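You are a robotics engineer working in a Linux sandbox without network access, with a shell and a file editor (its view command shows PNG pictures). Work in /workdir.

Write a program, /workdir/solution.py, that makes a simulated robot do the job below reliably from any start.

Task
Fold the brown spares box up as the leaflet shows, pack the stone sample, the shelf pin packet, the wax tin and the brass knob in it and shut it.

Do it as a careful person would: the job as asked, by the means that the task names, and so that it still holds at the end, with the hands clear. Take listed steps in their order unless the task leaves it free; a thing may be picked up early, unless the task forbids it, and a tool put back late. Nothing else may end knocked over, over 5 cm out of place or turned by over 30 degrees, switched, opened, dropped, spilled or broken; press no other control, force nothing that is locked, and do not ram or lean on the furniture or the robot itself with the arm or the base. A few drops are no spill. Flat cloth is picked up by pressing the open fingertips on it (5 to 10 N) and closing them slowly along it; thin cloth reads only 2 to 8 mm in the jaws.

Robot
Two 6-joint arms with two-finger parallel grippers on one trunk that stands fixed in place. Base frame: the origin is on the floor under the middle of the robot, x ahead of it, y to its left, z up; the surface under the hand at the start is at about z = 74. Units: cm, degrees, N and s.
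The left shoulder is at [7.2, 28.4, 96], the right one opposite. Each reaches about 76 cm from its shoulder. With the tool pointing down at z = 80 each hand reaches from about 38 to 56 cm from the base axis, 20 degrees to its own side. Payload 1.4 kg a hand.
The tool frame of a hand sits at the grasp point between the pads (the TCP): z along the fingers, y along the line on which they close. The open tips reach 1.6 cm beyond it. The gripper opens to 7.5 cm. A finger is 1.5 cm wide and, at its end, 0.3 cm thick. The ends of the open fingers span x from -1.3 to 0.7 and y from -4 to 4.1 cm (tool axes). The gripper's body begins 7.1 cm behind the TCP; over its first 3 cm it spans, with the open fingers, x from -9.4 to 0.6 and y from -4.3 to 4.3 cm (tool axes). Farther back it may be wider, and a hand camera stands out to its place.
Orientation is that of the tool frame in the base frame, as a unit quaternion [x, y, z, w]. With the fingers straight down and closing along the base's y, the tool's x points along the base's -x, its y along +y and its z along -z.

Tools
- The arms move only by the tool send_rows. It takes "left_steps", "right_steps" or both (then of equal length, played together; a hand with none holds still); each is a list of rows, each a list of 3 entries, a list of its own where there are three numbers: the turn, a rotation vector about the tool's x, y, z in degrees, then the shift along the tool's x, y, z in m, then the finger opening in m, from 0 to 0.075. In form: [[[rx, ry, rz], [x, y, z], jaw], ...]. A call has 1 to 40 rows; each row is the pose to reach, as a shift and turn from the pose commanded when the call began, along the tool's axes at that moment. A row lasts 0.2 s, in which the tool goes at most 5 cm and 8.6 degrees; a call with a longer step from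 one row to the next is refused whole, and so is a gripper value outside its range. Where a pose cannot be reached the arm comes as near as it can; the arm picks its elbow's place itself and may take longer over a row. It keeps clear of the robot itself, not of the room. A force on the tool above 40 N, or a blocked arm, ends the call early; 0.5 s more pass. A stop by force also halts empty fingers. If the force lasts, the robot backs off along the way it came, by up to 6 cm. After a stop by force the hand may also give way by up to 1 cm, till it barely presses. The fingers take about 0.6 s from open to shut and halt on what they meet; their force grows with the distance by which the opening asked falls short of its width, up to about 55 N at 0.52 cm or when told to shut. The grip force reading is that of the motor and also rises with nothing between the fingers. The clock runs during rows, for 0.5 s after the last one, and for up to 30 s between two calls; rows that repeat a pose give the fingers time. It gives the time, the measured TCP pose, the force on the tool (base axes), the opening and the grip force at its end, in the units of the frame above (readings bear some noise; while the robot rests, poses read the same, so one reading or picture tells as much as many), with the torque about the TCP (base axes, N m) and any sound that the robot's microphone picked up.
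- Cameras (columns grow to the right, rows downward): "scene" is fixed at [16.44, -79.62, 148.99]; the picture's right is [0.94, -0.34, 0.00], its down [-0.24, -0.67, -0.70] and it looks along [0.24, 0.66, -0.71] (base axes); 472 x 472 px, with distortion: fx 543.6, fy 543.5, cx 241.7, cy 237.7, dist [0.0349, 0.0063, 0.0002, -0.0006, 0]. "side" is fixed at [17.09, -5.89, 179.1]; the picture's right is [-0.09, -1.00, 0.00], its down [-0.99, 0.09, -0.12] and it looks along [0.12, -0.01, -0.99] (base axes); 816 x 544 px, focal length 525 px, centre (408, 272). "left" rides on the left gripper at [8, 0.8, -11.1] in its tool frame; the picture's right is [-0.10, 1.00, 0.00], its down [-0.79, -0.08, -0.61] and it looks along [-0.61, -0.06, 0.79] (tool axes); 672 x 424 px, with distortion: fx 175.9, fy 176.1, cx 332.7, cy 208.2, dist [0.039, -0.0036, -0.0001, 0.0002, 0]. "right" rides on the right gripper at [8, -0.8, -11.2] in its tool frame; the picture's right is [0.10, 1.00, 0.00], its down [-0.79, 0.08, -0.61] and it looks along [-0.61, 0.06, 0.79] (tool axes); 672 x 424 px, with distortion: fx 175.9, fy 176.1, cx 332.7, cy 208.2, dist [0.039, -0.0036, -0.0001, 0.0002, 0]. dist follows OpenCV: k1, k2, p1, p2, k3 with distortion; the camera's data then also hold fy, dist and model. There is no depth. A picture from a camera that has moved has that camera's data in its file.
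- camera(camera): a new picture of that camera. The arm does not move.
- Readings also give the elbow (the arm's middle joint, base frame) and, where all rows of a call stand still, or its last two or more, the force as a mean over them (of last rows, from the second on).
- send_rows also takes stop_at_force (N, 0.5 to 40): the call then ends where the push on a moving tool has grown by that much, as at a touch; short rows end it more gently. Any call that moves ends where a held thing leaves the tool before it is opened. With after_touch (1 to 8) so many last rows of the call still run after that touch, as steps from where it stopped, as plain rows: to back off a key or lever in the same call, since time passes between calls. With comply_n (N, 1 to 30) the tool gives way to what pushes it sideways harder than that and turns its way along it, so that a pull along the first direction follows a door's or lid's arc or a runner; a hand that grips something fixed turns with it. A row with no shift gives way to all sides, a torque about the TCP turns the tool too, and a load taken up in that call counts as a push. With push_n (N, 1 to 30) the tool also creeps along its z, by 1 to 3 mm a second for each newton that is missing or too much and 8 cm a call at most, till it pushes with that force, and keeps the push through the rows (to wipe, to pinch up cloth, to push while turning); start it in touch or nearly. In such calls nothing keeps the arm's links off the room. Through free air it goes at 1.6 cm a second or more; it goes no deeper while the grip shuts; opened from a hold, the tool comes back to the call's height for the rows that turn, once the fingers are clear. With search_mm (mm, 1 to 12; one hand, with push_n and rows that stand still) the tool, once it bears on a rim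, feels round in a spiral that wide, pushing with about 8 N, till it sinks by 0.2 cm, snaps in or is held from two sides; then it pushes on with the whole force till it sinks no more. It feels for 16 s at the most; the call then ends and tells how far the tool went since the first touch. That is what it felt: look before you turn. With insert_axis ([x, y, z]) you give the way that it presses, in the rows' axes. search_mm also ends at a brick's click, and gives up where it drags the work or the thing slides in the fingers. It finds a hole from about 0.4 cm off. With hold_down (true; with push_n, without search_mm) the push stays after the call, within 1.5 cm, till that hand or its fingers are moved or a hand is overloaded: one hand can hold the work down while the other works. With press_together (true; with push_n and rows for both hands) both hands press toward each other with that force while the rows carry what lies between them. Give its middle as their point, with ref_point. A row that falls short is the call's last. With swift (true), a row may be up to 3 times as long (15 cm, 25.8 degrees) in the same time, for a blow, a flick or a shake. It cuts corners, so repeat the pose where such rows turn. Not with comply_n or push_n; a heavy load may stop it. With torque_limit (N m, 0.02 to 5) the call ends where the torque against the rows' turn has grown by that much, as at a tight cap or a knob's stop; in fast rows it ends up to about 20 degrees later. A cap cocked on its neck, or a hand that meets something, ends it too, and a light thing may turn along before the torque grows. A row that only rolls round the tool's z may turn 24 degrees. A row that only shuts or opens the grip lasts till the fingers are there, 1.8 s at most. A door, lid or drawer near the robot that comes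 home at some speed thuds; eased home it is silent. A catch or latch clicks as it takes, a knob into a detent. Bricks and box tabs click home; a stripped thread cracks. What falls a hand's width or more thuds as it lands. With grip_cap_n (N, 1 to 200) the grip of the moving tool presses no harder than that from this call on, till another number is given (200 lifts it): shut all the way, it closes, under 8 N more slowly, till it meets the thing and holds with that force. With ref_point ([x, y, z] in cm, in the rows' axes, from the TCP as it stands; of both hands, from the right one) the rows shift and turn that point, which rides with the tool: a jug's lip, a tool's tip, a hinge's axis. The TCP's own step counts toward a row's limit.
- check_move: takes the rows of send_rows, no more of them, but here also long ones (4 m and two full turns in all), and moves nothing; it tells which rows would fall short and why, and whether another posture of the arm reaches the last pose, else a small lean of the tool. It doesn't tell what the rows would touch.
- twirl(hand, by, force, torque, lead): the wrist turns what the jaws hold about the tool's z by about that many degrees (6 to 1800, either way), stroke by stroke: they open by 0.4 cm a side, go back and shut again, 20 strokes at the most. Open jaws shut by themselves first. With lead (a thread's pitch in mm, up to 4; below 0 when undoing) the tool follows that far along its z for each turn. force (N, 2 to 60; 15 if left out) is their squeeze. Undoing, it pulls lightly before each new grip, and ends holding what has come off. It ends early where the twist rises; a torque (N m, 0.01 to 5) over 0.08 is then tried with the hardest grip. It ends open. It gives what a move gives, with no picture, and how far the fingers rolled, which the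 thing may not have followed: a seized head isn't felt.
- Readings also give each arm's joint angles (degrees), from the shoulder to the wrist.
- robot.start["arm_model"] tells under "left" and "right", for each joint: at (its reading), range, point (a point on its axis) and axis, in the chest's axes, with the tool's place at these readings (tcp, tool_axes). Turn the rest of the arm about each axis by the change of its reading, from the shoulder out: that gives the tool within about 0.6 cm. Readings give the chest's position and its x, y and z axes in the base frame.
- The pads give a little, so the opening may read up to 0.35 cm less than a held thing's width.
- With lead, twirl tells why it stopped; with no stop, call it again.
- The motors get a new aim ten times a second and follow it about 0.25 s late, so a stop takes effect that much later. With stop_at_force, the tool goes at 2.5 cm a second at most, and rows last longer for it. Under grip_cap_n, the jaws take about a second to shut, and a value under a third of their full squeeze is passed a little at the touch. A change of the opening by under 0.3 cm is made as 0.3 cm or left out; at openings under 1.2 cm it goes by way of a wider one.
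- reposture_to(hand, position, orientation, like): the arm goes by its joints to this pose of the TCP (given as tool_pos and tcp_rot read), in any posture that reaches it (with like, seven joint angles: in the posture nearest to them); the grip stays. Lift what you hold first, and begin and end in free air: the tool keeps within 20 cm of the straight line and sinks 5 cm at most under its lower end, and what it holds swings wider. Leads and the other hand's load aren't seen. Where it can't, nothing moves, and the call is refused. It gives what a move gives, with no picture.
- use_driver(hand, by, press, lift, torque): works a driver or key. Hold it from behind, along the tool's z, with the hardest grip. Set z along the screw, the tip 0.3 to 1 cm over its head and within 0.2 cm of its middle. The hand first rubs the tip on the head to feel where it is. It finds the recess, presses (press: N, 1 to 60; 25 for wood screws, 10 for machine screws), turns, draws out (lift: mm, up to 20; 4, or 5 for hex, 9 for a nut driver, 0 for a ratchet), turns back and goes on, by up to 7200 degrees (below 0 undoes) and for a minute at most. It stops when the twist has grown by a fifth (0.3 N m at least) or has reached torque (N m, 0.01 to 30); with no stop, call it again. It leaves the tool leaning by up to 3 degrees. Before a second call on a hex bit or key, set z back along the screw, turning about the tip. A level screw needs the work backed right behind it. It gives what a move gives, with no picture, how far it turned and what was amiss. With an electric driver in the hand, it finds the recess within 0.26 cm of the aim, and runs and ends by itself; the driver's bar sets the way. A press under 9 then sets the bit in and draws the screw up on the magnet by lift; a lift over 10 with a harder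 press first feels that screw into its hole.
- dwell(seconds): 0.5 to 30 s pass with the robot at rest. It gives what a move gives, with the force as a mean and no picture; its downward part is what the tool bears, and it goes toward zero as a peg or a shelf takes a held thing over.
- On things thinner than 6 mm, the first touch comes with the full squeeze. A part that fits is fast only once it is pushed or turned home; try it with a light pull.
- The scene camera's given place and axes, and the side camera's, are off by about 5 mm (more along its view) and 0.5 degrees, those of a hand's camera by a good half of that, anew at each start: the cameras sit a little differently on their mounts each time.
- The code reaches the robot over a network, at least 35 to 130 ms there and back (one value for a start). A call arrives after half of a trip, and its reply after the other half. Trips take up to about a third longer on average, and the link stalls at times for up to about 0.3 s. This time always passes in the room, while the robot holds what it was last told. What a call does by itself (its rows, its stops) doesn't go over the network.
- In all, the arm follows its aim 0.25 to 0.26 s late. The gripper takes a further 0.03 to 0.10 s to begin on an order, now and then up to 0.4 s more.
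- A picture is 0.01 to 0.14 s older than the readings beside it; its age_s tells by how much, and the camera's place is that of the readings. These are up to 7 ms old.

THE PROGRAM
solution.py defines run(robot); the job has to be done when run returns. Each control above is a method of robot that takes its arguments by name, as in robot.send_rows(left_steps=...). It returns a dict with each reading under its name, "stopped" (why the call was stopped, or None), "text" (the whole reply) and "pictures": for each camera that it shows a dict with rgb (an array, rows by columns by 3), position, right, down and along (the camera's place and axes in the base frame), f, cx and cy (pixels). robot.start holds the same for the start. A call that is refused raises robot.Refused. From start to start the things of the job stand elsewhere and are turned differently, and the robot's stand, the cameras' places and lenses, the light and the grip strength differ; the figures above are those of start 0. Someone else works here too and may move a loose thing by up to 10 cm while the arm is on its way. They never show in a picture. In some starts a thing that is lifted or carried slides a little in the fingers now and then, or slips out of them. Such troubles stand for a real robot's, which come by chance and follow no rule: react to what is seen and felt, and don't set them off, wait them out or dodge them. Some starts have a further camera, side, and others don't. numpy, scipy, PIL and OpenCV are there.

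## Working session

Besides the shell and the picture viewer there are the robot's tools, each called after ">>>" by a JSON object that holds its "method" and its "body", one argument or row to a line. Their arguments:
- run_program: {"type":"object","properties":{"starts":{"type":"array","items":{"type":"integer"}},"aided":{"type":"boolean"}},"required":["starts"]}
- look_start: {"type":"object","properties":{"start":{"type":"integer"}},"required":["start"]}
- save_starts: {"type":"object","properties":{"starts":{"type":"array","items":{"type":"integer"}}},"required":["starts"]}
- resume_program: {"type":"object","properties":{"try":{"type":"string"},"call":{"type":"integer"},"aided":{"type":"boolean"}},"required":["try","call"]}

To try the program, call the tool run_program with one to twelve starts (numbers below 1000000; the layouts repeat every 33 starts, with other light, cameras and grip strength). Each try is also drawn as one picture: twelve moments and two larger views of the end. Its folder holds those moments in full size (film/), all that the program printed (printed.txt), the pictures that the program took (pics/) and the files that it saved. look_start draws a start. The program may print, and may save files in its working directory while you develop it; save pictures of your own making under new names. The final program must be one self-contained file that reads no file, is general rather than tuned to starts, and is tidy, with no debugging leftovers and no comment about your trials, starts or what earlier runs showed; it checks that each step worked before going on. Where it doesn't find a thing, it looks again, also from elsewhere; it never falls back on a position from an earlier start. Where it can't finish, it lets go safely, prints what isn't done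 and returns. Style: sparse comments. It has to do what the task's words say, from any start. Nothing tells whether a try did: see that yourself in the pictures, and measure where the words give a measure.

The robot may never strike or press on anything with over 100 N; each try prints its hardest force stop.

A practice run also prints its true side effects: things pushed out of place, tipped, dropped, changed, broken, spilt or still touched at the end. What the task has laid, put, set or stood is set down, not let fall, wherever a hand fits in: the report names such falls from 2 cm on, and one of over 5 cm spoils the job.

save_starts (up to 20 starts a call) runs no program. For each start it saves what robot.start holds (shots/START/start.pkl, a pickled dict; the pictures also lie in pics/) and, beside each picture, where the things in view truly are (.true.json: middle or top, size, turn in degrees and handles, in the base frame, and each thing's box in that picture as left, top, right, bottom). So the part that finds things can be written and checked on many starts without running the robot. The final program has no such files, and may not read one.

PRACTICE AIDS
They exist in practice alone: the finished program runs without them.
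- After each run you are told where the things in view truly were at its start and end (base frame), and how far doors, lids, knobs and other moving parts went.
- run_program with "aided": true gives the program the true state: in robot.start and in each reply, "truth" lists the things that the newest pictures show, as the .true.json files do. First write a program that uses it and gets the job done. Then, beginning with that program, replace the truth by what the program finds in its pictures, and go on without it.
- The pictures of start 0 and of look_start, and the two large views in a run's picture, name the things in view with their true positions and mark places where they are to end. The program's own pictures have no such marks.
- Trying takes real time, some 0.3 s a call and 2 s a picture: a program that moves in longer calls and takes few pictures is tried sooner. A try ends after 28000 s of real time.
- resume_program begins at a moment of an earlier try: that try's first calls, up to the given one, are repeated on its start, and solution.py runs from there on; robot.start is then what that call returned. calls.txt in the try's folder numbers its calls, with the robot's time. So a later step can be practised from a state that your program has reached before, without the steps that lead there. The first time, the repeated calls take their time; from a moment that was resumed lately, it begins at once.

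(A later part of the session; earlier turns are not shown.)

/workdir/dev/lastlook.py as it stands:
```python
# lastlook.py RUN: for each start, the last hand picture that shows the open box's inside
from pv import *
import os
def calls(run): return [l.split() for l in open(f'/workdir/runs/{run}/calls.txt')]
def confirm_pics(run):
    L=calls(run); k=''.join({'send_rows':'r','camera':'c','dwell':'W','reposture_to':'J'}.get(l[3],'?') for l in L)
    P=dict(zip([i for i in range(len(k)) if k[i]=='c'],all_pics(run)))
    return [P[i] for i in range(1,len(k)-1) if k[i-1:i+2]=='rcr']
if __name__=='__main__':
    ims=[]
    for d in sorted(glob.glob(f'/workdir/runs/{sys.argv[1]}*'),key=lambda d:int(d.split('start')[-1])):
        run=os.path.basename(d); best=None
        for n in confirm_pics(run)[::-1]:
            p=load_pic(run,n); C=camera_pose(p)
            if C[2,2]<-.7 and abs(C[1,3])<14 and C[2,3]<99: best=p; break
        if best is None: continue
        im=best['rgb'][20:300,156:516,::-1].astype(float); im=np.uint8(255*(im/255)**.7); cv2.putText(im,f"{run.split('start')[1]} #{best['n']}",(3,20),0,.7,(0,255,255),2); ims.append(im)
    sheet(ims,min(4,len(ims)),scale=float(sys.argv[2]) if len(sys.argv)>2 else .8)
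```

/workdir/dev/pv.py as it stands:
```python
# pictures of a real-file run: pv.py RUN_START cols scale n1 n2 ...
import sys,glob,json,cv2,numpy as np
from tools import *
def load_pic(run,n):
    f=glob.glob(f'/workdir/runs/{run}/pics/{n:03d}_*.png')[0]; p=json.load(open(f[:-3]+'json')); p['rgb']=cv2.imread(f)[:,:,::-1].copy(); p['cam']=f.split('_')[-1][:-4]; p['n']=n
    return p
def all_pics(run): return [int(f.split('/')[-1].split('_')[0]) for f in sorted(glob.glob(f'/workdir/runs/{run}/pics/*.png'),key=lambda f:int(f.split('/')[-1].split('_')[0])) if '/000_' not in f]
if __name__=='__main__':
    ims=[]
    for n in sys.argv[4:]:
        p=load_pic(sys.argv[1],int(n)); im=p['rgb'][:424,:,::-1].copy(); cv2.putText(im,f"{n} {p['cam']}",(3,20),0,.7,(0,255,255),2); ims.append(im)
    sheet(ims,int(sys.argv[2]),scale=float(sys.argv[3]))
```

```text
truly, at the end (base frame, cm): brown spares box middle [39.2, -0.5, 74.1], turned -92.0 degrees; stone sample middle [41.6, 3.4, 75.1], turned 177.0 degrees; brown spares box inside top [39.3, -0.5, 74.2], turned -92.0 degrees; shelf pin packet middle [36.7, 4.8, 75.1], turned 88.0 degrees; wax tin middle [41.2, -5.8, 75.1], turned 84.0 degrees; brass knob middle [36.2, -5.9, 75.2], turned 149.0 degrees; brown spares box right side middle [38.8, -10.7, 76.7], turned to 89.4 degrees (shut 90.0, open 0.0); brown spares box right lid wing middle [39.0, -10.0, 77.0], turned to 97.6 degrees (shut 90.0, open 0.0); brown spares box left side middle [39.5, 9.6, 76.7], turned to 89.4 degrees (shut 90.0, open 0.0); brown spares box left lid wing middle [39.6, 9.1, 77.0], turned to 93.1 degrees (shut 90.0, open 0.0); brown spares box left front ear middle [32.7, 6.9, 76.7], turned to 89.6 degrees (shut 90.0, open 0.0); brown spares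 box right front ear middle [32.2, -7.5, 76.7], turned to 89.6 degrees (shut 90.0, open 0.0); brown spares box left back ear middle [46.1, 6.6, 76.7], turned to 89.6 degrees (shut 90.0, open 0.0); brown spares box wall top middle [32.4, -0.3, 79.3], turned to 89.5 degrees (shut 90.0, open 0.0); brown spares box lid middle [39.5, -0.6, 79.0], turned to 92.7 degrees (shut 90.0, open 0.0); brown spares box inner wall middle [32.7, -0.3, 76.7], turned to 89.7 degrees (shut 90.0, open 0.0)
truly, parts that move: brown spares box right side turns from 90 (shut) to 0 (open) degrees: 0 at the start, 0 to 147.6 on the way, 89.4 at the end; brown spares box right front ear turns from 90 (shut) to 0 (open) degrees: 0 at the start, -23.8 to 146.1 on the way, 89.6 at the end; brown spares box left front ear turns from 90 (shut) to 0 (open) degrees: -0 at the start, -28.7 to 145.7 on the way, 89.6 at the end; brown spares box right back ear turns from 90 (shut) to 0 (open) degrees: 0 at the start, -23.7 to 145.3 on the way, 89.6 at the end; brown spares box inner wall turns from 90 (shut) to 0 (open) degrees: -0 at the start, -0 to 104.1 on the way, 89.7 at the end; brown spares box wall top turns from 90 (shut) to 0 (open) degrees: -0 at the start, -0 to 135.6 on the way, 89.5 at the end; brown spares box front wall turns from 90 (shut) to 0 (open) degrees: -0 at the start, -0 to 90.5 on the way, 89.5 at the end; brown spares box left side turns from 90 (shut) to 0 (open) degrees: -0 at the start, -0 to 150.4 on the way, 89.4 at the end
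The box is folded, packed and shut.

start 101: the program ran to its end; ended at 846 s after 456 calls; force stops 0; side effects: none; picture: runs/087_start101/film.png
truly, at the start (base frame, cm): brown spares box middle [33.7, -2.0, 74.1], turned -67.0 degrees; stone sample middle [24.9, 32.1, 74.9], turned -149.0 degrees; brown spares box inside top [33.8, -1.9, 74.2], turned -67.0 degrees; shelf pin packet middle [33.9, 22.7, 74.9], turned -46.0 degrees; wax tin middle [45.9, -25.1, 74.9], turned -108.0 degrees; brass knob middle [25.7, -20.3, 75.0], turned -27.0 degrees; brown spares box left side middle [28.8, 9.7, 74.1], turned to 0.0 degrees (shut 90.0, open 0.0); brown spares box right side middle [38.6, -13.7, 74.1], turned to -0.0 degrees (shut 90.0, open 0.0); brown spares box right front ear middle [29.7, -17.4, 74.1], turned to -0.0 degrees (shut 90.0, open 0.0); brown spares box left back ear middle [37.6, 13.4, 74.1], turned to 0.0 degrees (shut 90.0, open 0.0); brown spares box left front ear middle [19.9, 6.0, 74.1], turned to 0.0 degrees (shut 90.0, open 0.0); brown spares box right back ear middle [47.4, -10.0, 74.1], turned to 0.0 degrees (shut 90.0, open 0.0); brown spares box back wall middle [42.6, 1.7, 74.1], turned to -0.0 degrees (shut 90.0, open 0.0); brown spares box front wall middle [24.9, -5.7, 74.1], turned to 0.0 degrees (shut 90.0, open 0.0); brown spares box left lid wing middle [46.8, 16.2, 74.1], turned to 0.0 degrees (shut 90.0, open 0.0); brown spares box wall top middle [22.3, -6.8, 74.1], turned to -0.0 degrees (shut 90.0, open 0.0)
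truly, at the end (base frame, cm): brown spares box middle [39.7, -0.1, 74.1], turned -91.0 degrees; stone sample middle [42.1, 3.9, 75.1], turned 177.0 degrees; brown spares box inside top [39.8, -0.1, 74.2], turned -91.0 degrees; shelf pin packet middle [37.0, 4.9, 75.1], turned 89.0 degrees; brass knob middle [36.8, -5.5, 75.2], turned -64.0 degrees; brown spares box right side middle [39.6, -10.2, 76.7], turned to 89.4 degrees (shut 90.0, open 0.0); brown spares box left side middle [39.8, 10.0, 76.7], turned to 89.4 degrees (shut 90.0, open 0.0); brown spares box right lid wing middle [39.7, -9.7, 77.0], turned to 95.3 degrees (shut 90.0, open 0.0); brown spares box left lid wing middle [39.9, 9.4, 77.0], turned to 96.3 degrees (shut 90.0, open 0.0); brown spares box left front ear middle [33.0, 7.2, 76.7], turned to 89.6 degrees (shut 90.0, open 0.0); brown spares box right front ear middle [32.9, -7.2, 76.7], turned to 89.6 degrees (shut 90.0, open 0.0); brown spares box right back ear middle [46.3, -7.5, 76.7], turned to 89.6 degrees (shut 90.0, open 0.0); brown spares box left back ear middle [46.5, 7.2, 76.7], turned to 89.6 degrees (shut 90.0, open 0.0); brown spares box wall top middle [32.9, 0.0, 79.3], turned to 89.7 degrees (shut 90.0, open 0.0); brown spares box lid middle [40.1, -0.1, 79.0], turned to 93.1 degrees (shut 90.0, open 0.0); brown spares box inner wall middle [33.2, 0.0, 76.7], turned to 89.5 degrees (shut 90.0, open 0.0)
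truly, parts that move: brown spares box left side turns from 90 (shut) to 0 (open) degrees: 0 at the start, 0 to 148.5 on the way, 89.4 at the end; brown spares box right side turns from 90 (shut) to 0 (open) degrees: -0 at the start, -0 to 149.5 on the way, 89.4 at the end; brown spares box right front ear turns from 90 (shut) to 0 (open) degrees: -0 at the start, -27.7 to 145.9 on the way, 89.6 at the end; brown spares box left back ear turns from 90 (shut) to 0 (open) degrees: 0 at the start, -26.4 to 146.2 on the way, 89.6 at the end; brown spares box left front ear turns from 90 (shut) to 0 (open) degrees: 0 at the start, -26.4 to 145.6 on the way, 89.6 at the end; brown spares box right back ear turns from 90 (shut) to 0 (open) degrees: 0 at the start, -27.7 to 146.4 on the way, 89.6 at the end; brown spares box back wall turns from 90 (shut) to 0 (open) degrees: -0 at the start, -2.1 to 90.5 on the way, 89.6 at the end; brown spares box front wall turns from 90 (shut) to 0 (open) degrees: 0 at the start, 0 to 90.5 on the way, 89.5 at the end
The box is folded, packed and shut.
```

```bash
cd /workdir/dev; python3 lastlook.py 087 .85
```

```text
(no output)
```

View /workdir/v/a.png

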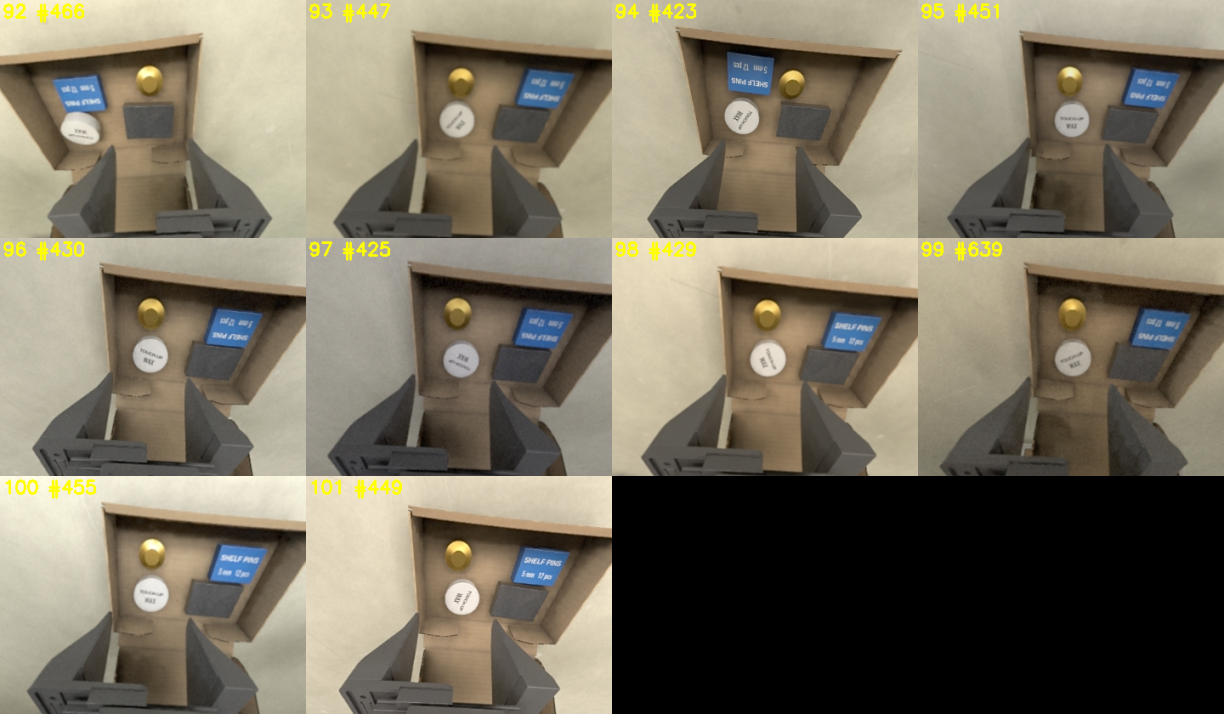

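```bash
cd /workdir; cmp solution.py dev/job_086.py && echo same; wc -l solution.py; ls src; wc -l src/*.py
```

```text
same
2179 solution.py
a_geometry.py
b_arm.py
c_vision.py
d_cell.py
e_things.py
f_blank.py
g_walls.py
h_lid.py
z_run.py
  215 src/a_geometry.py
  155 src/b_arm.py
  414 src/c_vision.py
  258 src/d_cell.py
  230 src/e_things.py
  137 src/f_blank.py
  332 src/g_walls.py
  358 src/h_lid.py
   80 src/z_run.py
 2179 total
```

```bash
cd /workdir; ls runs | tail -15; cat runs/087_start92/printed.txt | tail -60; ls runs/087_start92/pics | tail -40
```

```text
085_start85
085_start86
085_start89
086_start90
086_start91
087_start100
087_start101
087_start92
087_start93
087_start94
087_start95
087_start96
087_start97
087_start98
087_start99
pack the brass knob: the brass knob does not lie well in the box
The box is folded, packed and shut.
450_left.json
450_left.png
451_right.json
451_right.png
452_scene.json
452_scene.png
455_left.json
455_left.png
457_left.json
457_left.png
466_left.json
466_left.png
469_left.json
469_left.png
470_right.json
470_right.png
472_left.json
472_left.png
473_right.json
473_right.png
474_scene.json
474_scene.png
484_right.json
484_right.png
485_scene.json
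485_scene.png
502_left.json
502_left.png
503_right.json
503_right.png
505_left.json
505_left.png
506_right.json
506_right.png
508_left.json
508_left.png
509_right.json
509_right.png
510_scene.json
510_scene.png
```

```bash
cd /workdir; cat src/e_things.py; sed -n 1,400p src/h_lid.py | grep -n "def \|SPOT\|PLACES" 
```

```text
# ---------------------------------------------------------------- handling the things

TABLE_GRID = table_grid((0, 80), (-70, 70), 1)
SURVEY = [((0, 0, 0), (33, 17, 98)), ((10, 22, 25), (42, 16, 98)), ((-10, 5, -15), (38, 32, 98)),
          ((15, 0, 75), (33, 20, 94))]


def raised(P, height):
    return shift(z=height) @ P


def home(hand, jaw=None):
    return at(lean(hand, 0, 0, 15), (34, SIDE[hand] * 25, TABLE + 15), jaw)


def spot_near(cell, hand, name, where, within):
    """Looks for the thing round a place with the hand's camera, leaving out the card that stands in between."""
    view, (x, y) = cell.shoot(hand).view, where[:2, 3]
    hidden = np.zeros(view.known.shape, np.uint8)
    for P, corners in zip(placed(cell.box, cell.angles), CORNERS):
        if np.prod(apply(inv(P), [view.camera[:3, 3], (x, y, TABLE + 1)])[:, 2]) < 0:
            view.paint(hidden, apply(P, corners), 1)
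    view.known *= 1 - cv2.dilate(hidden, np.ones((9, 9), np.uint8))
    return find_thing([view], name, (max(x - within, 19), x + within), (y - within, y + within))


def search(cell, names):
    """Looks the table over, from more and more places, till these things are found; at last one view will do."""
    def finds(views):
        for name in names:
            if cell.things[name] is None:
                cell.things[name] = find_thing(views, name, doubts=cell.doubts[name])
        return all(cell.things[name] is not None for name in names)

    views = []
    for stop in SURVEY:
        views += [shot.view for shot in tour(cell, [stop], WORLD)] + cell.views(['scene'])
        if finds(views):
            return
    if not any(finds([view]) for view in views):
        raise Trouble('the ' + ' and the '.join(n for n in names if cell.things[n] is None) + ' cannot be found')


def forget(cell, name):
    """Gives up the place where the thing seemed to be."""
    if cell.things[name] is not None:
        cell.doubts[name].append(cell.things[name])
    cell.things[name] = None


def is_packed(cell, name):
    where = cell.things[name]
    return bool(cell.angles) and where is not None and (abs(apply(inv(cell.box), where[:3, 3])[:2]) < (6.5, 9.5)).all()


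def opening(cell, name):
    return THINGS[name].pinch[2] + 1 if is_packed(cell, name) else OPEN


def leeway(cell, name, P):
    """The room that the open gripper at P has from the table, the other things and the raised card."""
    points = apply(P, gripper_skin(opening(cell, name)))
    low = points[points[:, 2] < TABLE + 2.4]
    gaps = [norm(low[:, :2] - where[:2, 3], axis=1).min() - radius(other)
            for other, where in cell.things.items() if other != name and where is not None]
    if cell.angles:
        gaps.append(card_distance(placed(cell.box, cell.angles), points[points[:, 2] > TABLE + 1.5]).min() - 0.7)
    return min(gaps + [2]) if points[:, 2].min() > TABLE + 0.1 else -9


def bearing(cell, hand, where):
    x, y, _ = where[:3, 3] - cell.arms[hand].points[0]
    return np.degrees(np.arctan2(y, x))


def hand_for(cell, name):
    return 'left' if cell.things[name][1, 3] > 0 else 'right'


def grasps(cell, name, any_way):
    """Fingertip poses in the thing's frame that take it by its sides, the handiest first."""
    where, thing = cell.things[name], THINGS[name]
    found = []
    for yaw in range(0, 360, 15 if thing.round else 90 if any_way and thing.size[1] < 6 else 180):
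        twist = wrap(yaw_of(where) + yaw - bearing(cell, hand_for(cell, name), where))
        for tilt in (0, 12, -12, 24, -24, 34, 43) if any_way else (0,):
            for roll in (0, -10, 10) if any_way else (0,):
                height = thing.pinch[0] + 0.4 * sin(abs(tilt)) + 0.05 * abs(roll)
                G = pose(rz(yaw)) @ pose(rx(-roll) @ ry(-tilt) @ DOWN, (0.6 * sin(tilt), 0, height))
                room = leeway(cell, name, where @ G)
                if room > -0.5 and abs(twist) < 135:
                    risk = max(0, 1 - room) + 2 * sum((apart(where @ G, P) < (14, 30)).all() for P in cell.dead_ends)
                    found.append((abs(tilt) + 2 * abs(roll) + abs(twist) / 8 + 40 * risk, G))
    return [G for _, G in sorted(found, key=lambda f: f[0])]


def go_home(cell, hand):
    if apart(cell.arms[hand].aim, home(hand)[0])[0] > 2:
        travel(cell, {hand: home(hand, OPEN)}, WORLD)


def approach(cell, name, any_way=False):
    """A grasp and the way to a pose over it, if there is one within reach."""
    hand = hand_for(cell, name)
    for least_elbow, G in product((45, 25), grasps(cell, name, any_way)):
        P = cell.things[name] @ G
        for way in [(raised(P, 9), OPEN)], [home(hand, OPEN), (raised(P, 9), OPEN)]:
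            if (cell.reaches({hand: way + [(P, OPEN), (raised(shift(0.4) @ P, 3), OPEN)]})
                    and cell.plan({hand: way})[-1][hand][1][2] > least_elbow):
                return G, way
    return None, None


def pull_in(cell, name):
    """Draws a thing that lies too far or too near for a grasp along with the fingertips."""
    where, hand = cell.things[name], hand_for(cell, name)
    way_in = np.array([38, SIDE[hand] * 33, TABLE]) - where[:3, 3]
    along, length = way_in / norm(way_in), min(norm(way_in), 11)
    rim = -(solid(name) @ where[:3, :3].T @ along).min()
    leans = [(rz(bearing(cell, hand, where)) @ ry(-tilt) @ DOWN, tilt) for tilt in (20, 32, 42, 48)]
    for R, tilt in leans + [(lean(hand, 0, -25, 90), 25)]:
        behind = rim + 1.8 + 1.6 * sin(tilt) / cos(tilt)
        start, end = (pose(R, where[:3, 3] + d * along + (0, 0, 0.9)) for d in (-behind, length - behind + 1))
        down, pull = [home(hand, 2), (raised(start, 6), 2), (raised(start, 2), 2)], [(start, 2), (end, 2)]
        if cell.reaches({hand: down + pull}):
            cell.move(hand, *down, frame=WORLD)
            cell.move(hand, *pull, frame=WORLD, speed=1)
            cell.move(hand, (shift(*-along) @ end, 2), (raised(end, 9), OPEN), frame=WORLD, hold=1)
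            cell.things[name] = spot_near(cell, hand, name, shift(*along * length / 2) @ where, 12)
            return
    forget(cell, name)
    raise Trouble(f'the {name} is out of reach')


def pick(cell, name, any_way=False):
    """Takes the thing, still on the table, from straight above or any way. Gives the hand and the grasp."""
    _, least, most, force = THINGS[name].pinch
    for _ in range(8):
        if cell.things[name] is None:
            search(cell, [name])
        hand, jaw = hand_for(cell, name), opening(cell, name)
        arm = cell.arms[hand]
        cell.relax(hand)
        go_home(cell, OTHER[hand])
        G, way = approach(cell, name, any_way)
        if G is None:
            if is_packed(cell, name):
                break
            (pull_in if any_way else park)(cell, name)
            continue
        cell.move(hand, *way, frame=WORLD, hold=5)
        for height, within in (3, 1.5), (2.6, 0.8):
            before = cell.things[name]
            seen = spot_near(cell, hand, name, before, 13)
            if seen is None:
                forget(cell, name)
                break
            swing = 0 if THINGS[name].round else wrap(yaw_of(seen) - yaw_of(before), 180)
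            seen = cell.things[name] = flat(*seen[:2, 3], yaw_of(before) + swing)
            if apart(seen, before)[0] > within or abs(swing) > 12 or not cell.reaches({hand: [(seen @ G, jaw)]}):
                break
            cell.move(hand, (raised(seen @ G, height), jaw), frame=WORLD, speed=2, hold=3)
            arm.trim()
        else:
            cell.move(hand, (seen @ G, jaw), frame=WORLD, speed=0.6, hold=1)
            if arm.miss()[2] > -0.7:
                cell.move(hand, (seen @ G, 0), frame=WORLD, hold=4, grip_cap_n=force)
                if least < arm.width < most:
                    cell.relax(hand)
                    return hand, G
                cell.move(hand, (arm.aim, jaw), frame=WORLD, hold=1)
        cell.move(hand, (shift(z=TABLE + 9 - arm.aim[2, 3]) @ arm.aim, jaw), frame=WORLD)
    forget(cell, name)
    raise Trouble(f'the {name} could not be taken')


def carry(cell, hand, name, way, **how):
    """Moves a held thing, and checks that it is still in the fingers."""
    cell.move(hand, *[(P, 0) for P in way], frame=WORLD, **how)
    if cell.arms[hand].width < THINGS[name].pinch[1] - 0.4:
        cell.things[name] = None
        raise Trouble(f'the {name} slipped out of the fingers')


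def set_down(cell, hand, name, P, gap=OPEN, rise=8):
    """Lowers the held thing from just above to the fingertip pose P, and lets it go."""
    arm = cell.arms[hand]
    arm.trim()
    carry(cell, hand, name, [raised(P, 0.05)], speed=1, hold=1)
    jaw = min(arm.width + gap, OPEN)
    cell.move(hand, (P, jaw), frame=WORLD, hold=2)
    cell.relax(hand)
    cell.move(hand, (raised(P, rise), jaw), frame=WORLD, hold=1, grip_cap_n=200)


def confirm(cell, hand, name, put):
    """Looks how a thing lies that was just set down; if it does not show, it lies as it was put."""
    seen = spot_near(cell, hand, name, put, 4)
    cell.things[name] = put if seen is None else seen


def is_aside(p, room, swept):
    """Whether a spot is clear of where the hands work and of the card in each of these placings."""
    return abs(p[1]) - room > 23 and all(card_distance(panels, [(*p, TABLE)])[0] > room + 1.5 for panels in swept)


def park(cell, name, swept=None):
    """Sets a thing aside, where it is out of the way and easy to take again."""
    hand, G = pick(cell, name, any_way=True)
    where, g, room = cell.things[name], SIDE[hand], radius(name) + 1
    swept = swept or [placed(cell.box, cell.angles)]
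    others = [P[:2, 3] for other, P in cell.things.items() if other != name and P is not None]
    spots = [np.array((x, g * y)) for x in range(28, 52, 2) for y in range(26, 47, 2)]
    spots = [p for p in spots if is_aside(p, room, swept) and all(norm(p - q) > 10 for q in others)
             and cell.table[norm(TABLE_GRID[..., :2] - p, axis=2) < room + 1].all()]
    for p in sorted(spots, key=lambda p: norm(p - where[:2, 3]) + norm(p - (38, g * 30))):
        heading = yaw_of((where @ G)[:3, :3] @ DOWN)
        for swing in sorted((0, -heading / 2, -heading), key=lambda a: abs(heading + a)):
            goal = flat(*p, yaw_of(where) + swing)
            way = [raised(where @ G, 2.8), raised(goal @ G, 2.8)]
            if cell.reaches({hand: [(P, 0) for P in way + [goal @ G, raised(goal @ G, 8)]]}):
                carry(cell, hand, name, way, speed=2, hold=1)
                set_down(cell, hand, name, goal @ G)
                confirm(cell, hand, name, goal)
                cell.move(hand, home(hand, OPEN), frame=WORLD)
                return
    set_down(cell, hand, name, where @ G)
    raise Trouble(f'there is no room to set the {name} aside')
15:def as_on(panel, **angles):
20:def lid_frame(cell):
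24:def tip_back(cell, attempt, hand):
28:    def tipped(a, box=WORLD):
54:def start_back(cell):
59:def raise_lid(cell, hand):
64:    def grip(slope):
77:def top_grip(hand):
81:def check_lid(cell, hand, **more):
86:def hand_over(cell, hand):
101:def fold_wing(cell, hand):
105:    def tip(a, r=3.1):
125:def take_front(cell, hand):
129:def crease_hinge(cell, hand):
133:    def grip(back, lid):
147:def fold_flap(cell, hand):
151:    def grip(back, lid, flap):
167:def look_at_lid(cell):
173:def put_lid_up(cell):
183:def put_wing_in(cell, hand):
188:def put_flap_in(cell):
197:def free_slot(cell, hand, name):
204:    def room(y):
210:def put_in(cell, name):
217:    def over(x, y, z, yaw=yaw):
232:def pack(cell, name):
250:def square_up(cell, always):
261:def on_lid(hand, back, lid, spot, gap=0.45):
267:def push_lid(cell, hand, *way):
273:def tuck_flap(cell, hand, depth):
277:    def tuck(x, z, pitch=30, y=-2):
298:def half_shut(cell, hand):
302:    def beside(back, lid):
316:def bring_lid_down(cell, hand):
338:def shut_lid(cell, attempt, hand):
340:    def behind(y):
355:def shut(cell):
```

```bash
cd /workdir; cat dev/pv.py; ls runs/087_start92/; ls runs/087_start92/pics | grep png | tr '\n' ' '; echo; sed -n 1,5p runs/087_start92/calls.txt | cut -c1-250; awk 'NR>=370 && NR<=475' runs/087_start92/calls.txt | cut -c1-110
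```

```text
# pictures of a real-file run: pv.py RUN_START cols scale n1 n2 ...
import sys,glob,json,cv2,numpy as np
from tools import *
def load_pic(run,n):
    f=glob.glob(f'/workdir/runs/{run}/pics/{n:03d}_*.png')[0]; p=json.load(open(f[:-3]+'json')); p['rgb']=cv2.imread(f)[:,:,::-1].copy(); p['cam']=f.split('_')[-1][:-4]; p['n']=n
    return p
def all_pics(run): return [int(f.split('/')[-1].split('_')[0]) for f in sorted(glob.glob(f'/workdir/runs/{run}/pics/*.png'),key=lambda f:int(f.split('/')[-1].split('_')[0])) if '/000_' not in f]
if __name__=='__main__':
    ims=[]
    for n in sys.argv[4:]:
        p=load_pic(sys.argv[1],int(n)); im=p['rgb'][:424,:,::-1].copy(); cv2.putText(im,f"{n} {p['cam']}",(3,20),0,.7,(0,255,255),2); ims.append(im)
    sheet(ims,int(sys.argv[2]),scale=float(sys.argv[3]))
calls.txt
film
film.png
pics
printed.txt
solution.py
000_left.png 000_right.png 000_scene.png 000_side.png 003_scene.png 005_left.png 006_right.png 008_left.png 009_right.png 012_left.png 013_right.png 015_left.png 016_right.png 017_scene.png 021_left.png 024_left.png 034_left.png 039_right.png 041_right.png 051_right.png 056_left.png 058_left.png 068_left.png 085_scene.png 086_left.png 087_right.png 089_left.png 090_right.png 093_left.png 094_right.png 096_left.png 097_right.png 099_left.png 100_right.png 103_left.png 104_right.png 106_left.png 107_right.png 110_scene.png 126_left.png 127_right.png 130_left.png 131_right.png 132_scene.png 147_left.png 148_right.png 151_left.png 152_right.png 153_scene.png 179_left.png 180_right.png 183_left.png 184_right.png 185_scene.png 210_left.png 211_right.png 214_left.png 215_right.png 216_scene.png 226_left.png 227_right.png 229_left.png 230_right.png 231_scene.png 249_left.png 250_right.png 252_left.png 253_right.png 254_scene.png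 281_left.png 282_right.png 285_left.png 286_right.png 287_scene.png 300_left.png 301_right.png 303_left.png 304_right.png 305_scene.png 312_right.png 314_right.png 315_scene.png 327_left.png 330_left.png 331_scene.png 343_right.png 345_right.png 346_scene.png 366_left.png 367_right.png 369_left.png 370_right.png 371_scene.png 374_left.png 376_left.png 386_left.png 390_left.png 392_left.png 402_left.png 405_right.png 407_right.png 418_right.png 421_right.png 423_right.png 434_right.png 443_left.png 444_right.png 446_left.png 447_right.png 448_scene.png 450_left.png 451_right.png 452_scene.png 455_left.png 457_left.png 466_left.png 469_left.png 470_right.png 472_left.png 473_right.png 474_scene.png 484_right.png 485_scene.png 502_left.png 503_right.png 505_left.png 506_right.png 508_left.png 509_right.png 510_scene.png 
1 0.9 s reposture_to
2 1.9 s reposture_to
3 2.0 s camera
4 3.2 s send_rows
5 3.3 s camera
370 740.1 s send_rows
371 741.5 s send_rows
372 742.7 s send_rows
373 742.8 s camera
374 746.0 s send_rows
375 748.5 s send_rows
376 748.5 s camera
377 750.6 s send_rows
378 750.6 s camera
379 752.1 s send_rows
380 753.9 s send_rows
381 759.6 s send_rows
382 762.6 s send_rows
383 766.4 s send_rows
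384 767.8 s send_rows
385 769.4 s send_rows
386 770.8 s send_rows
387 772.2 s send_rows
388 772.2 s camera
389 774.7 s send_rows
390 775.7 s send_rows
391 776.7 s send_rows
392 779.7 s send_rows
393 780.5 s reposture_to
394 783.5 s send_rows
395 784.3 s reposture_to
396 786.3 s send_rows
397 786.4 s camera
398 786.5 s camera
399 788.6 s send_rows
400 788.6 s camera
401 788.8 s camera
402 788.9 s camera
403 793.4 s send_rows
404 793.4 s camera
405 793.5 s camera
406 793.6 s camera
407 795.4 s send_rows
408 798.4 s send_rows
409 798.5 s camera
410 800.5 s send_rows
411 800.6 s camera
412 802.0 s send_rows
413 803.8 s send_rows
414 807.7 s send_rows
415 810.9 s send_rows
416 812.3 s send_rows
417 813.9 s send_rows
418 815.3 s send_rows
419 816.7 s send_rows
420 816.8 s camera
421 819.1 s send_rows
422 821.9 s send_rows
423 822.0 s camera
424 822.1 s camera
425 824.1 s send_rows
426 824.2 s camera
427 824.3 s camera
428 824.4 s camera
429 829.6 s send_rows
430 831.4 s send_rows
431 835.4 s send_rows
432 837.4 s send_rows
433 839.6 s send_rows
434 840.6 s send_rows
435 846.0 s send_rows
436 847.6 s send_rows
437 849.6 s send_rows
438 849.7 s camera
439 849.8 s camera
440 851.1 s send_rows
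441 852.1 s send_rows
442 855.1 s send_rows
443 856.3 s send_rows
444 857.5 s send_rows
445 858.7 s send_rows
446 859.7 s send_rows
447 861.9 s send_rows
448 862.9 s send_rows
449 865.0 s send_rows
450 866.1 s send_rows
451 867.3 s send_rows
452 872.9 s dwell
453 874.3 s send_rows
454 877.9 s dwell
455 880.9 s send_rows
456 881.0 s camera
457 881.1 s camera
458 882.8 s send_rows
459 882.8 s camera
460 882.9 s camera
461 885.0 s send_rows
462 885.1 s camera
463 885.2 s camera
464 885.3 s camera
465 888.5 s send_rows
466 889.5 s send_rows
467 892.5 s send_rows
468 893.3 s reposture_to
469 896.3 s send_rows
470 897.1 s reposture_to
```

```bash
cd /workdir; sed -n 190,250p src/h_lid.py; cat src/z_run.py; cd dev; python3 pv.py 087_start92 3 .75 386 402 418 434 450 451 455 457 466
```

```text
    fold_flap(cell, 'left')
    if look_at_lid(cell):
        raise Trouble('the flap does not stay folded')


# ---------------------------------------------------------------- packing and shutting

def free_slot(cell, hand, name):
    """The place in the thing's row that is nearest to this hand and has room for thing and fingertips."""
    (width, length, _), (x, yaw) = THINGS[name].size, THINGS[name].slot
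    half = np.array([width / 2 + 0.9, length / 2] if yaw else [length / 2, width / 2 + 0.9])
    taken = [apply(inv(cell.box) @ P, solid(other))[:, :2] for other, P in cell.things.items()
             if other != name and is_packed(cell, other)]

    def room(y):
        return sum(min(0.6, np.maximum(c.min(0) - (x, y) - half, (x, y) - half - c.max(0)).max()) for c in taken)
    most = min(5.2, 7.6 - (length if yaw else width) / 2)
    return x, max(SIDE[hand] * sweep(most, -most, 0.4), key=room), yaw


def put_in(cell, name):
    """Carries the thing low to the box, over its wall, and sets it down in its row."""
    hand, G = pick(cell, name)
    x, y, yaw = free_slot(cell, hand, name)
    start, g, inside = cell.things[name] @ G, SIDE[hand], is_packed(cell, name)
    cell.things[name] = None

    def over(x, y, z, yaw=yaw):
        return cell.box @ pose(lean(hand, 0, 0, yaw), (x, y, G[2, 3] + CARD + z))

    if not inside:
        beside = over(-3, g * 19, 2.8)
        halfway = pose(over(0, 0, 0, 20)[:3, :3], (raised(start, 2.8)[:3, 3] + beside[:3, 3]) / 2)
        carry(cell, hand, name, [raised(start, 2.8), halfway, beside], speed=2)
    high = raised(start, 6.8) if inside else over(-3, g * 17, 6.8)
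    carry(cell, hand, name, [high, over(x - 1, y, 6.8), over(x, y, 3)], speed=2, hold=1)
    set_down(cell, hand, name, over(x, y, 0), 0.9, 6)
    cell.move(hand, (over(-2 if yaw else 1.5, (y + g * 5) / 2, 8), OPEN), frame=WORLD, hold=1)
    confirm(cell, hand, name, over(x, y, 0) @ inv(G))
    go_home(cell, hand)


def pack(cell, name):
    """Packs the thing from wherever it lies, clear of where the wings and the flap will come down."""
    if cell.things[name] is None:
        look_at_lid(cell)
        search(cell, [name])
    if is_packed(cell, name):
        if approach(cell, name)[0] is None:
            return
    elif card_distance(placed(cell.box, cell.angles), [cell.things[name][:3, 3]])[0] < radius(name) + 5:
        park(cell, name)
        look_at_lid(cell)
    put_in(cell, name)
    corners = apply(inv(cell.box) @ cell.things[name], solid(name))
    if not is_packed(cell, name) or corners[:, 0].min() < -6 or abs(corners[:, 1]).max() > 9.1:
        cell.things[name] = None
        raise Trouble(f'the {name} does not lie well in the box')


def square_up(cell, always):


# ---------------------------------------------------------------- the job

Step = namedtuple('Step', 'title tries action arguments')
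STEPS = [Step(title, tries, action, arguments) for title, tries, action, *arguments in (
    ('find the flat box', 2, survey),
    ('clear the table round it', 8, clear_table),
    ('lay it out', 2, lay_out),
    ('measure it', 2, close_look),
    ('fold the right side up', 1, put_side_up, 'right'),
    ('fold the left side up', 1, put_side_up, 'left'),
    ('fold the back ears in', 1, put_back_ears_in),
    ('fold the left ears in', 1, put_ears_in, 'left'),
    ('fold the right ears in', 1, put_ears_in, 'right'),
    ('crease the front wall', 1, start_front),
    ('crease the inner wall', 1, start_inner),
    ('put the front wall up and latch the inner wall', 1, put_front_up),
    ('crease the back wall', 1, start_back),
    ('put the back wall up', 3, put_lid_up),
    ('fold the left wing', 1, put_wing_in, 'left'),
    ('fold the right wing', 1, put_wing_in, 'right'),
    ('fold the flap', 1, put_flap_in),
    *[(f'pack the {name}', 10, pack, name) for name in THINGS],
    ('shut the lid', 1, shut))]


def release(cell, hand):
    """Opens the fingers, after lowering a thing that they hold till it rests."""
    arm = cell.arms[hand]
    arm.resync()
    if arm.jaw == 0 and arm.width > 1:
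        with suppress(Trouble):
            cell.move(hand, (raised(arm.aim, TABLE + 1 - arm.aim[2, 3]), 0), frame=WORLD, speed=0.5, stop_at_force=8)
    cell.move(hand, (arm.aim, min(arm.width + 2.5, OPEN)), frame=WORLD, jaw_speed=0.7, hold=1, grip_cap_n=200)


def retreat(cell, hand):
    """Draws the fingers out as far as they will go, then takes the hand up and aside."""
    P, g = cell.arms[hand].aim, SIDE[hand]
    rest = pose(lean(hand, 10, 0, 45), (33, g * 27, TABLE + 18))
    for back, eased, (top, aside) in product((8, 5, 2, 0), (0, 0.15, 0.3), ((14, 3), (9, 6), (0, 0))):
        out = pose(blend(P, rest, eased)[:3, :3], drawn_back(P, back)[:3, 3])
        way = [(Q, None) for Q in (out, shift(0, g * aside, max(0, TABLE + top - out[2, 3])) @ out, rest)]
        if cell.reaches({hand: way}):
            cell.move(hand, *way, frame=WORLD, speed=2)
            break
    cell.jump(hand, rest)


def withdraw(cell):
    """Lets go and brings both hands clear of the box."""
    cell.relax(*HANDS)
    for action in release, retreat:
        for hand in sorted(HANDS, key=lambda h: -cell.arms[h].aim[2, 3]):
            with suppress(Trouble):
                action(cell, hand)


def carry_out(cell, step):
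    for tries_left in reversed(range(step.tries)):
        try:
            return step.action(cell, *step.arguments)
        except Trouble as trouble:
            print(f'{step.title}: {trouble}')
            withdraw(cell)
            if not tries_left:
                raise


def run(robot):
    cell = Cell(robot)
    for k, step in enumerate(STEPS):
        try:
            carry_out(cell, step)
        except Trouble:
            print('Not done: ' + '; '.join(step.title for step in STEPS[k:]) + '.')
            return
    withdraw(cell)
    print('The box is folded, packed and shut.')
```

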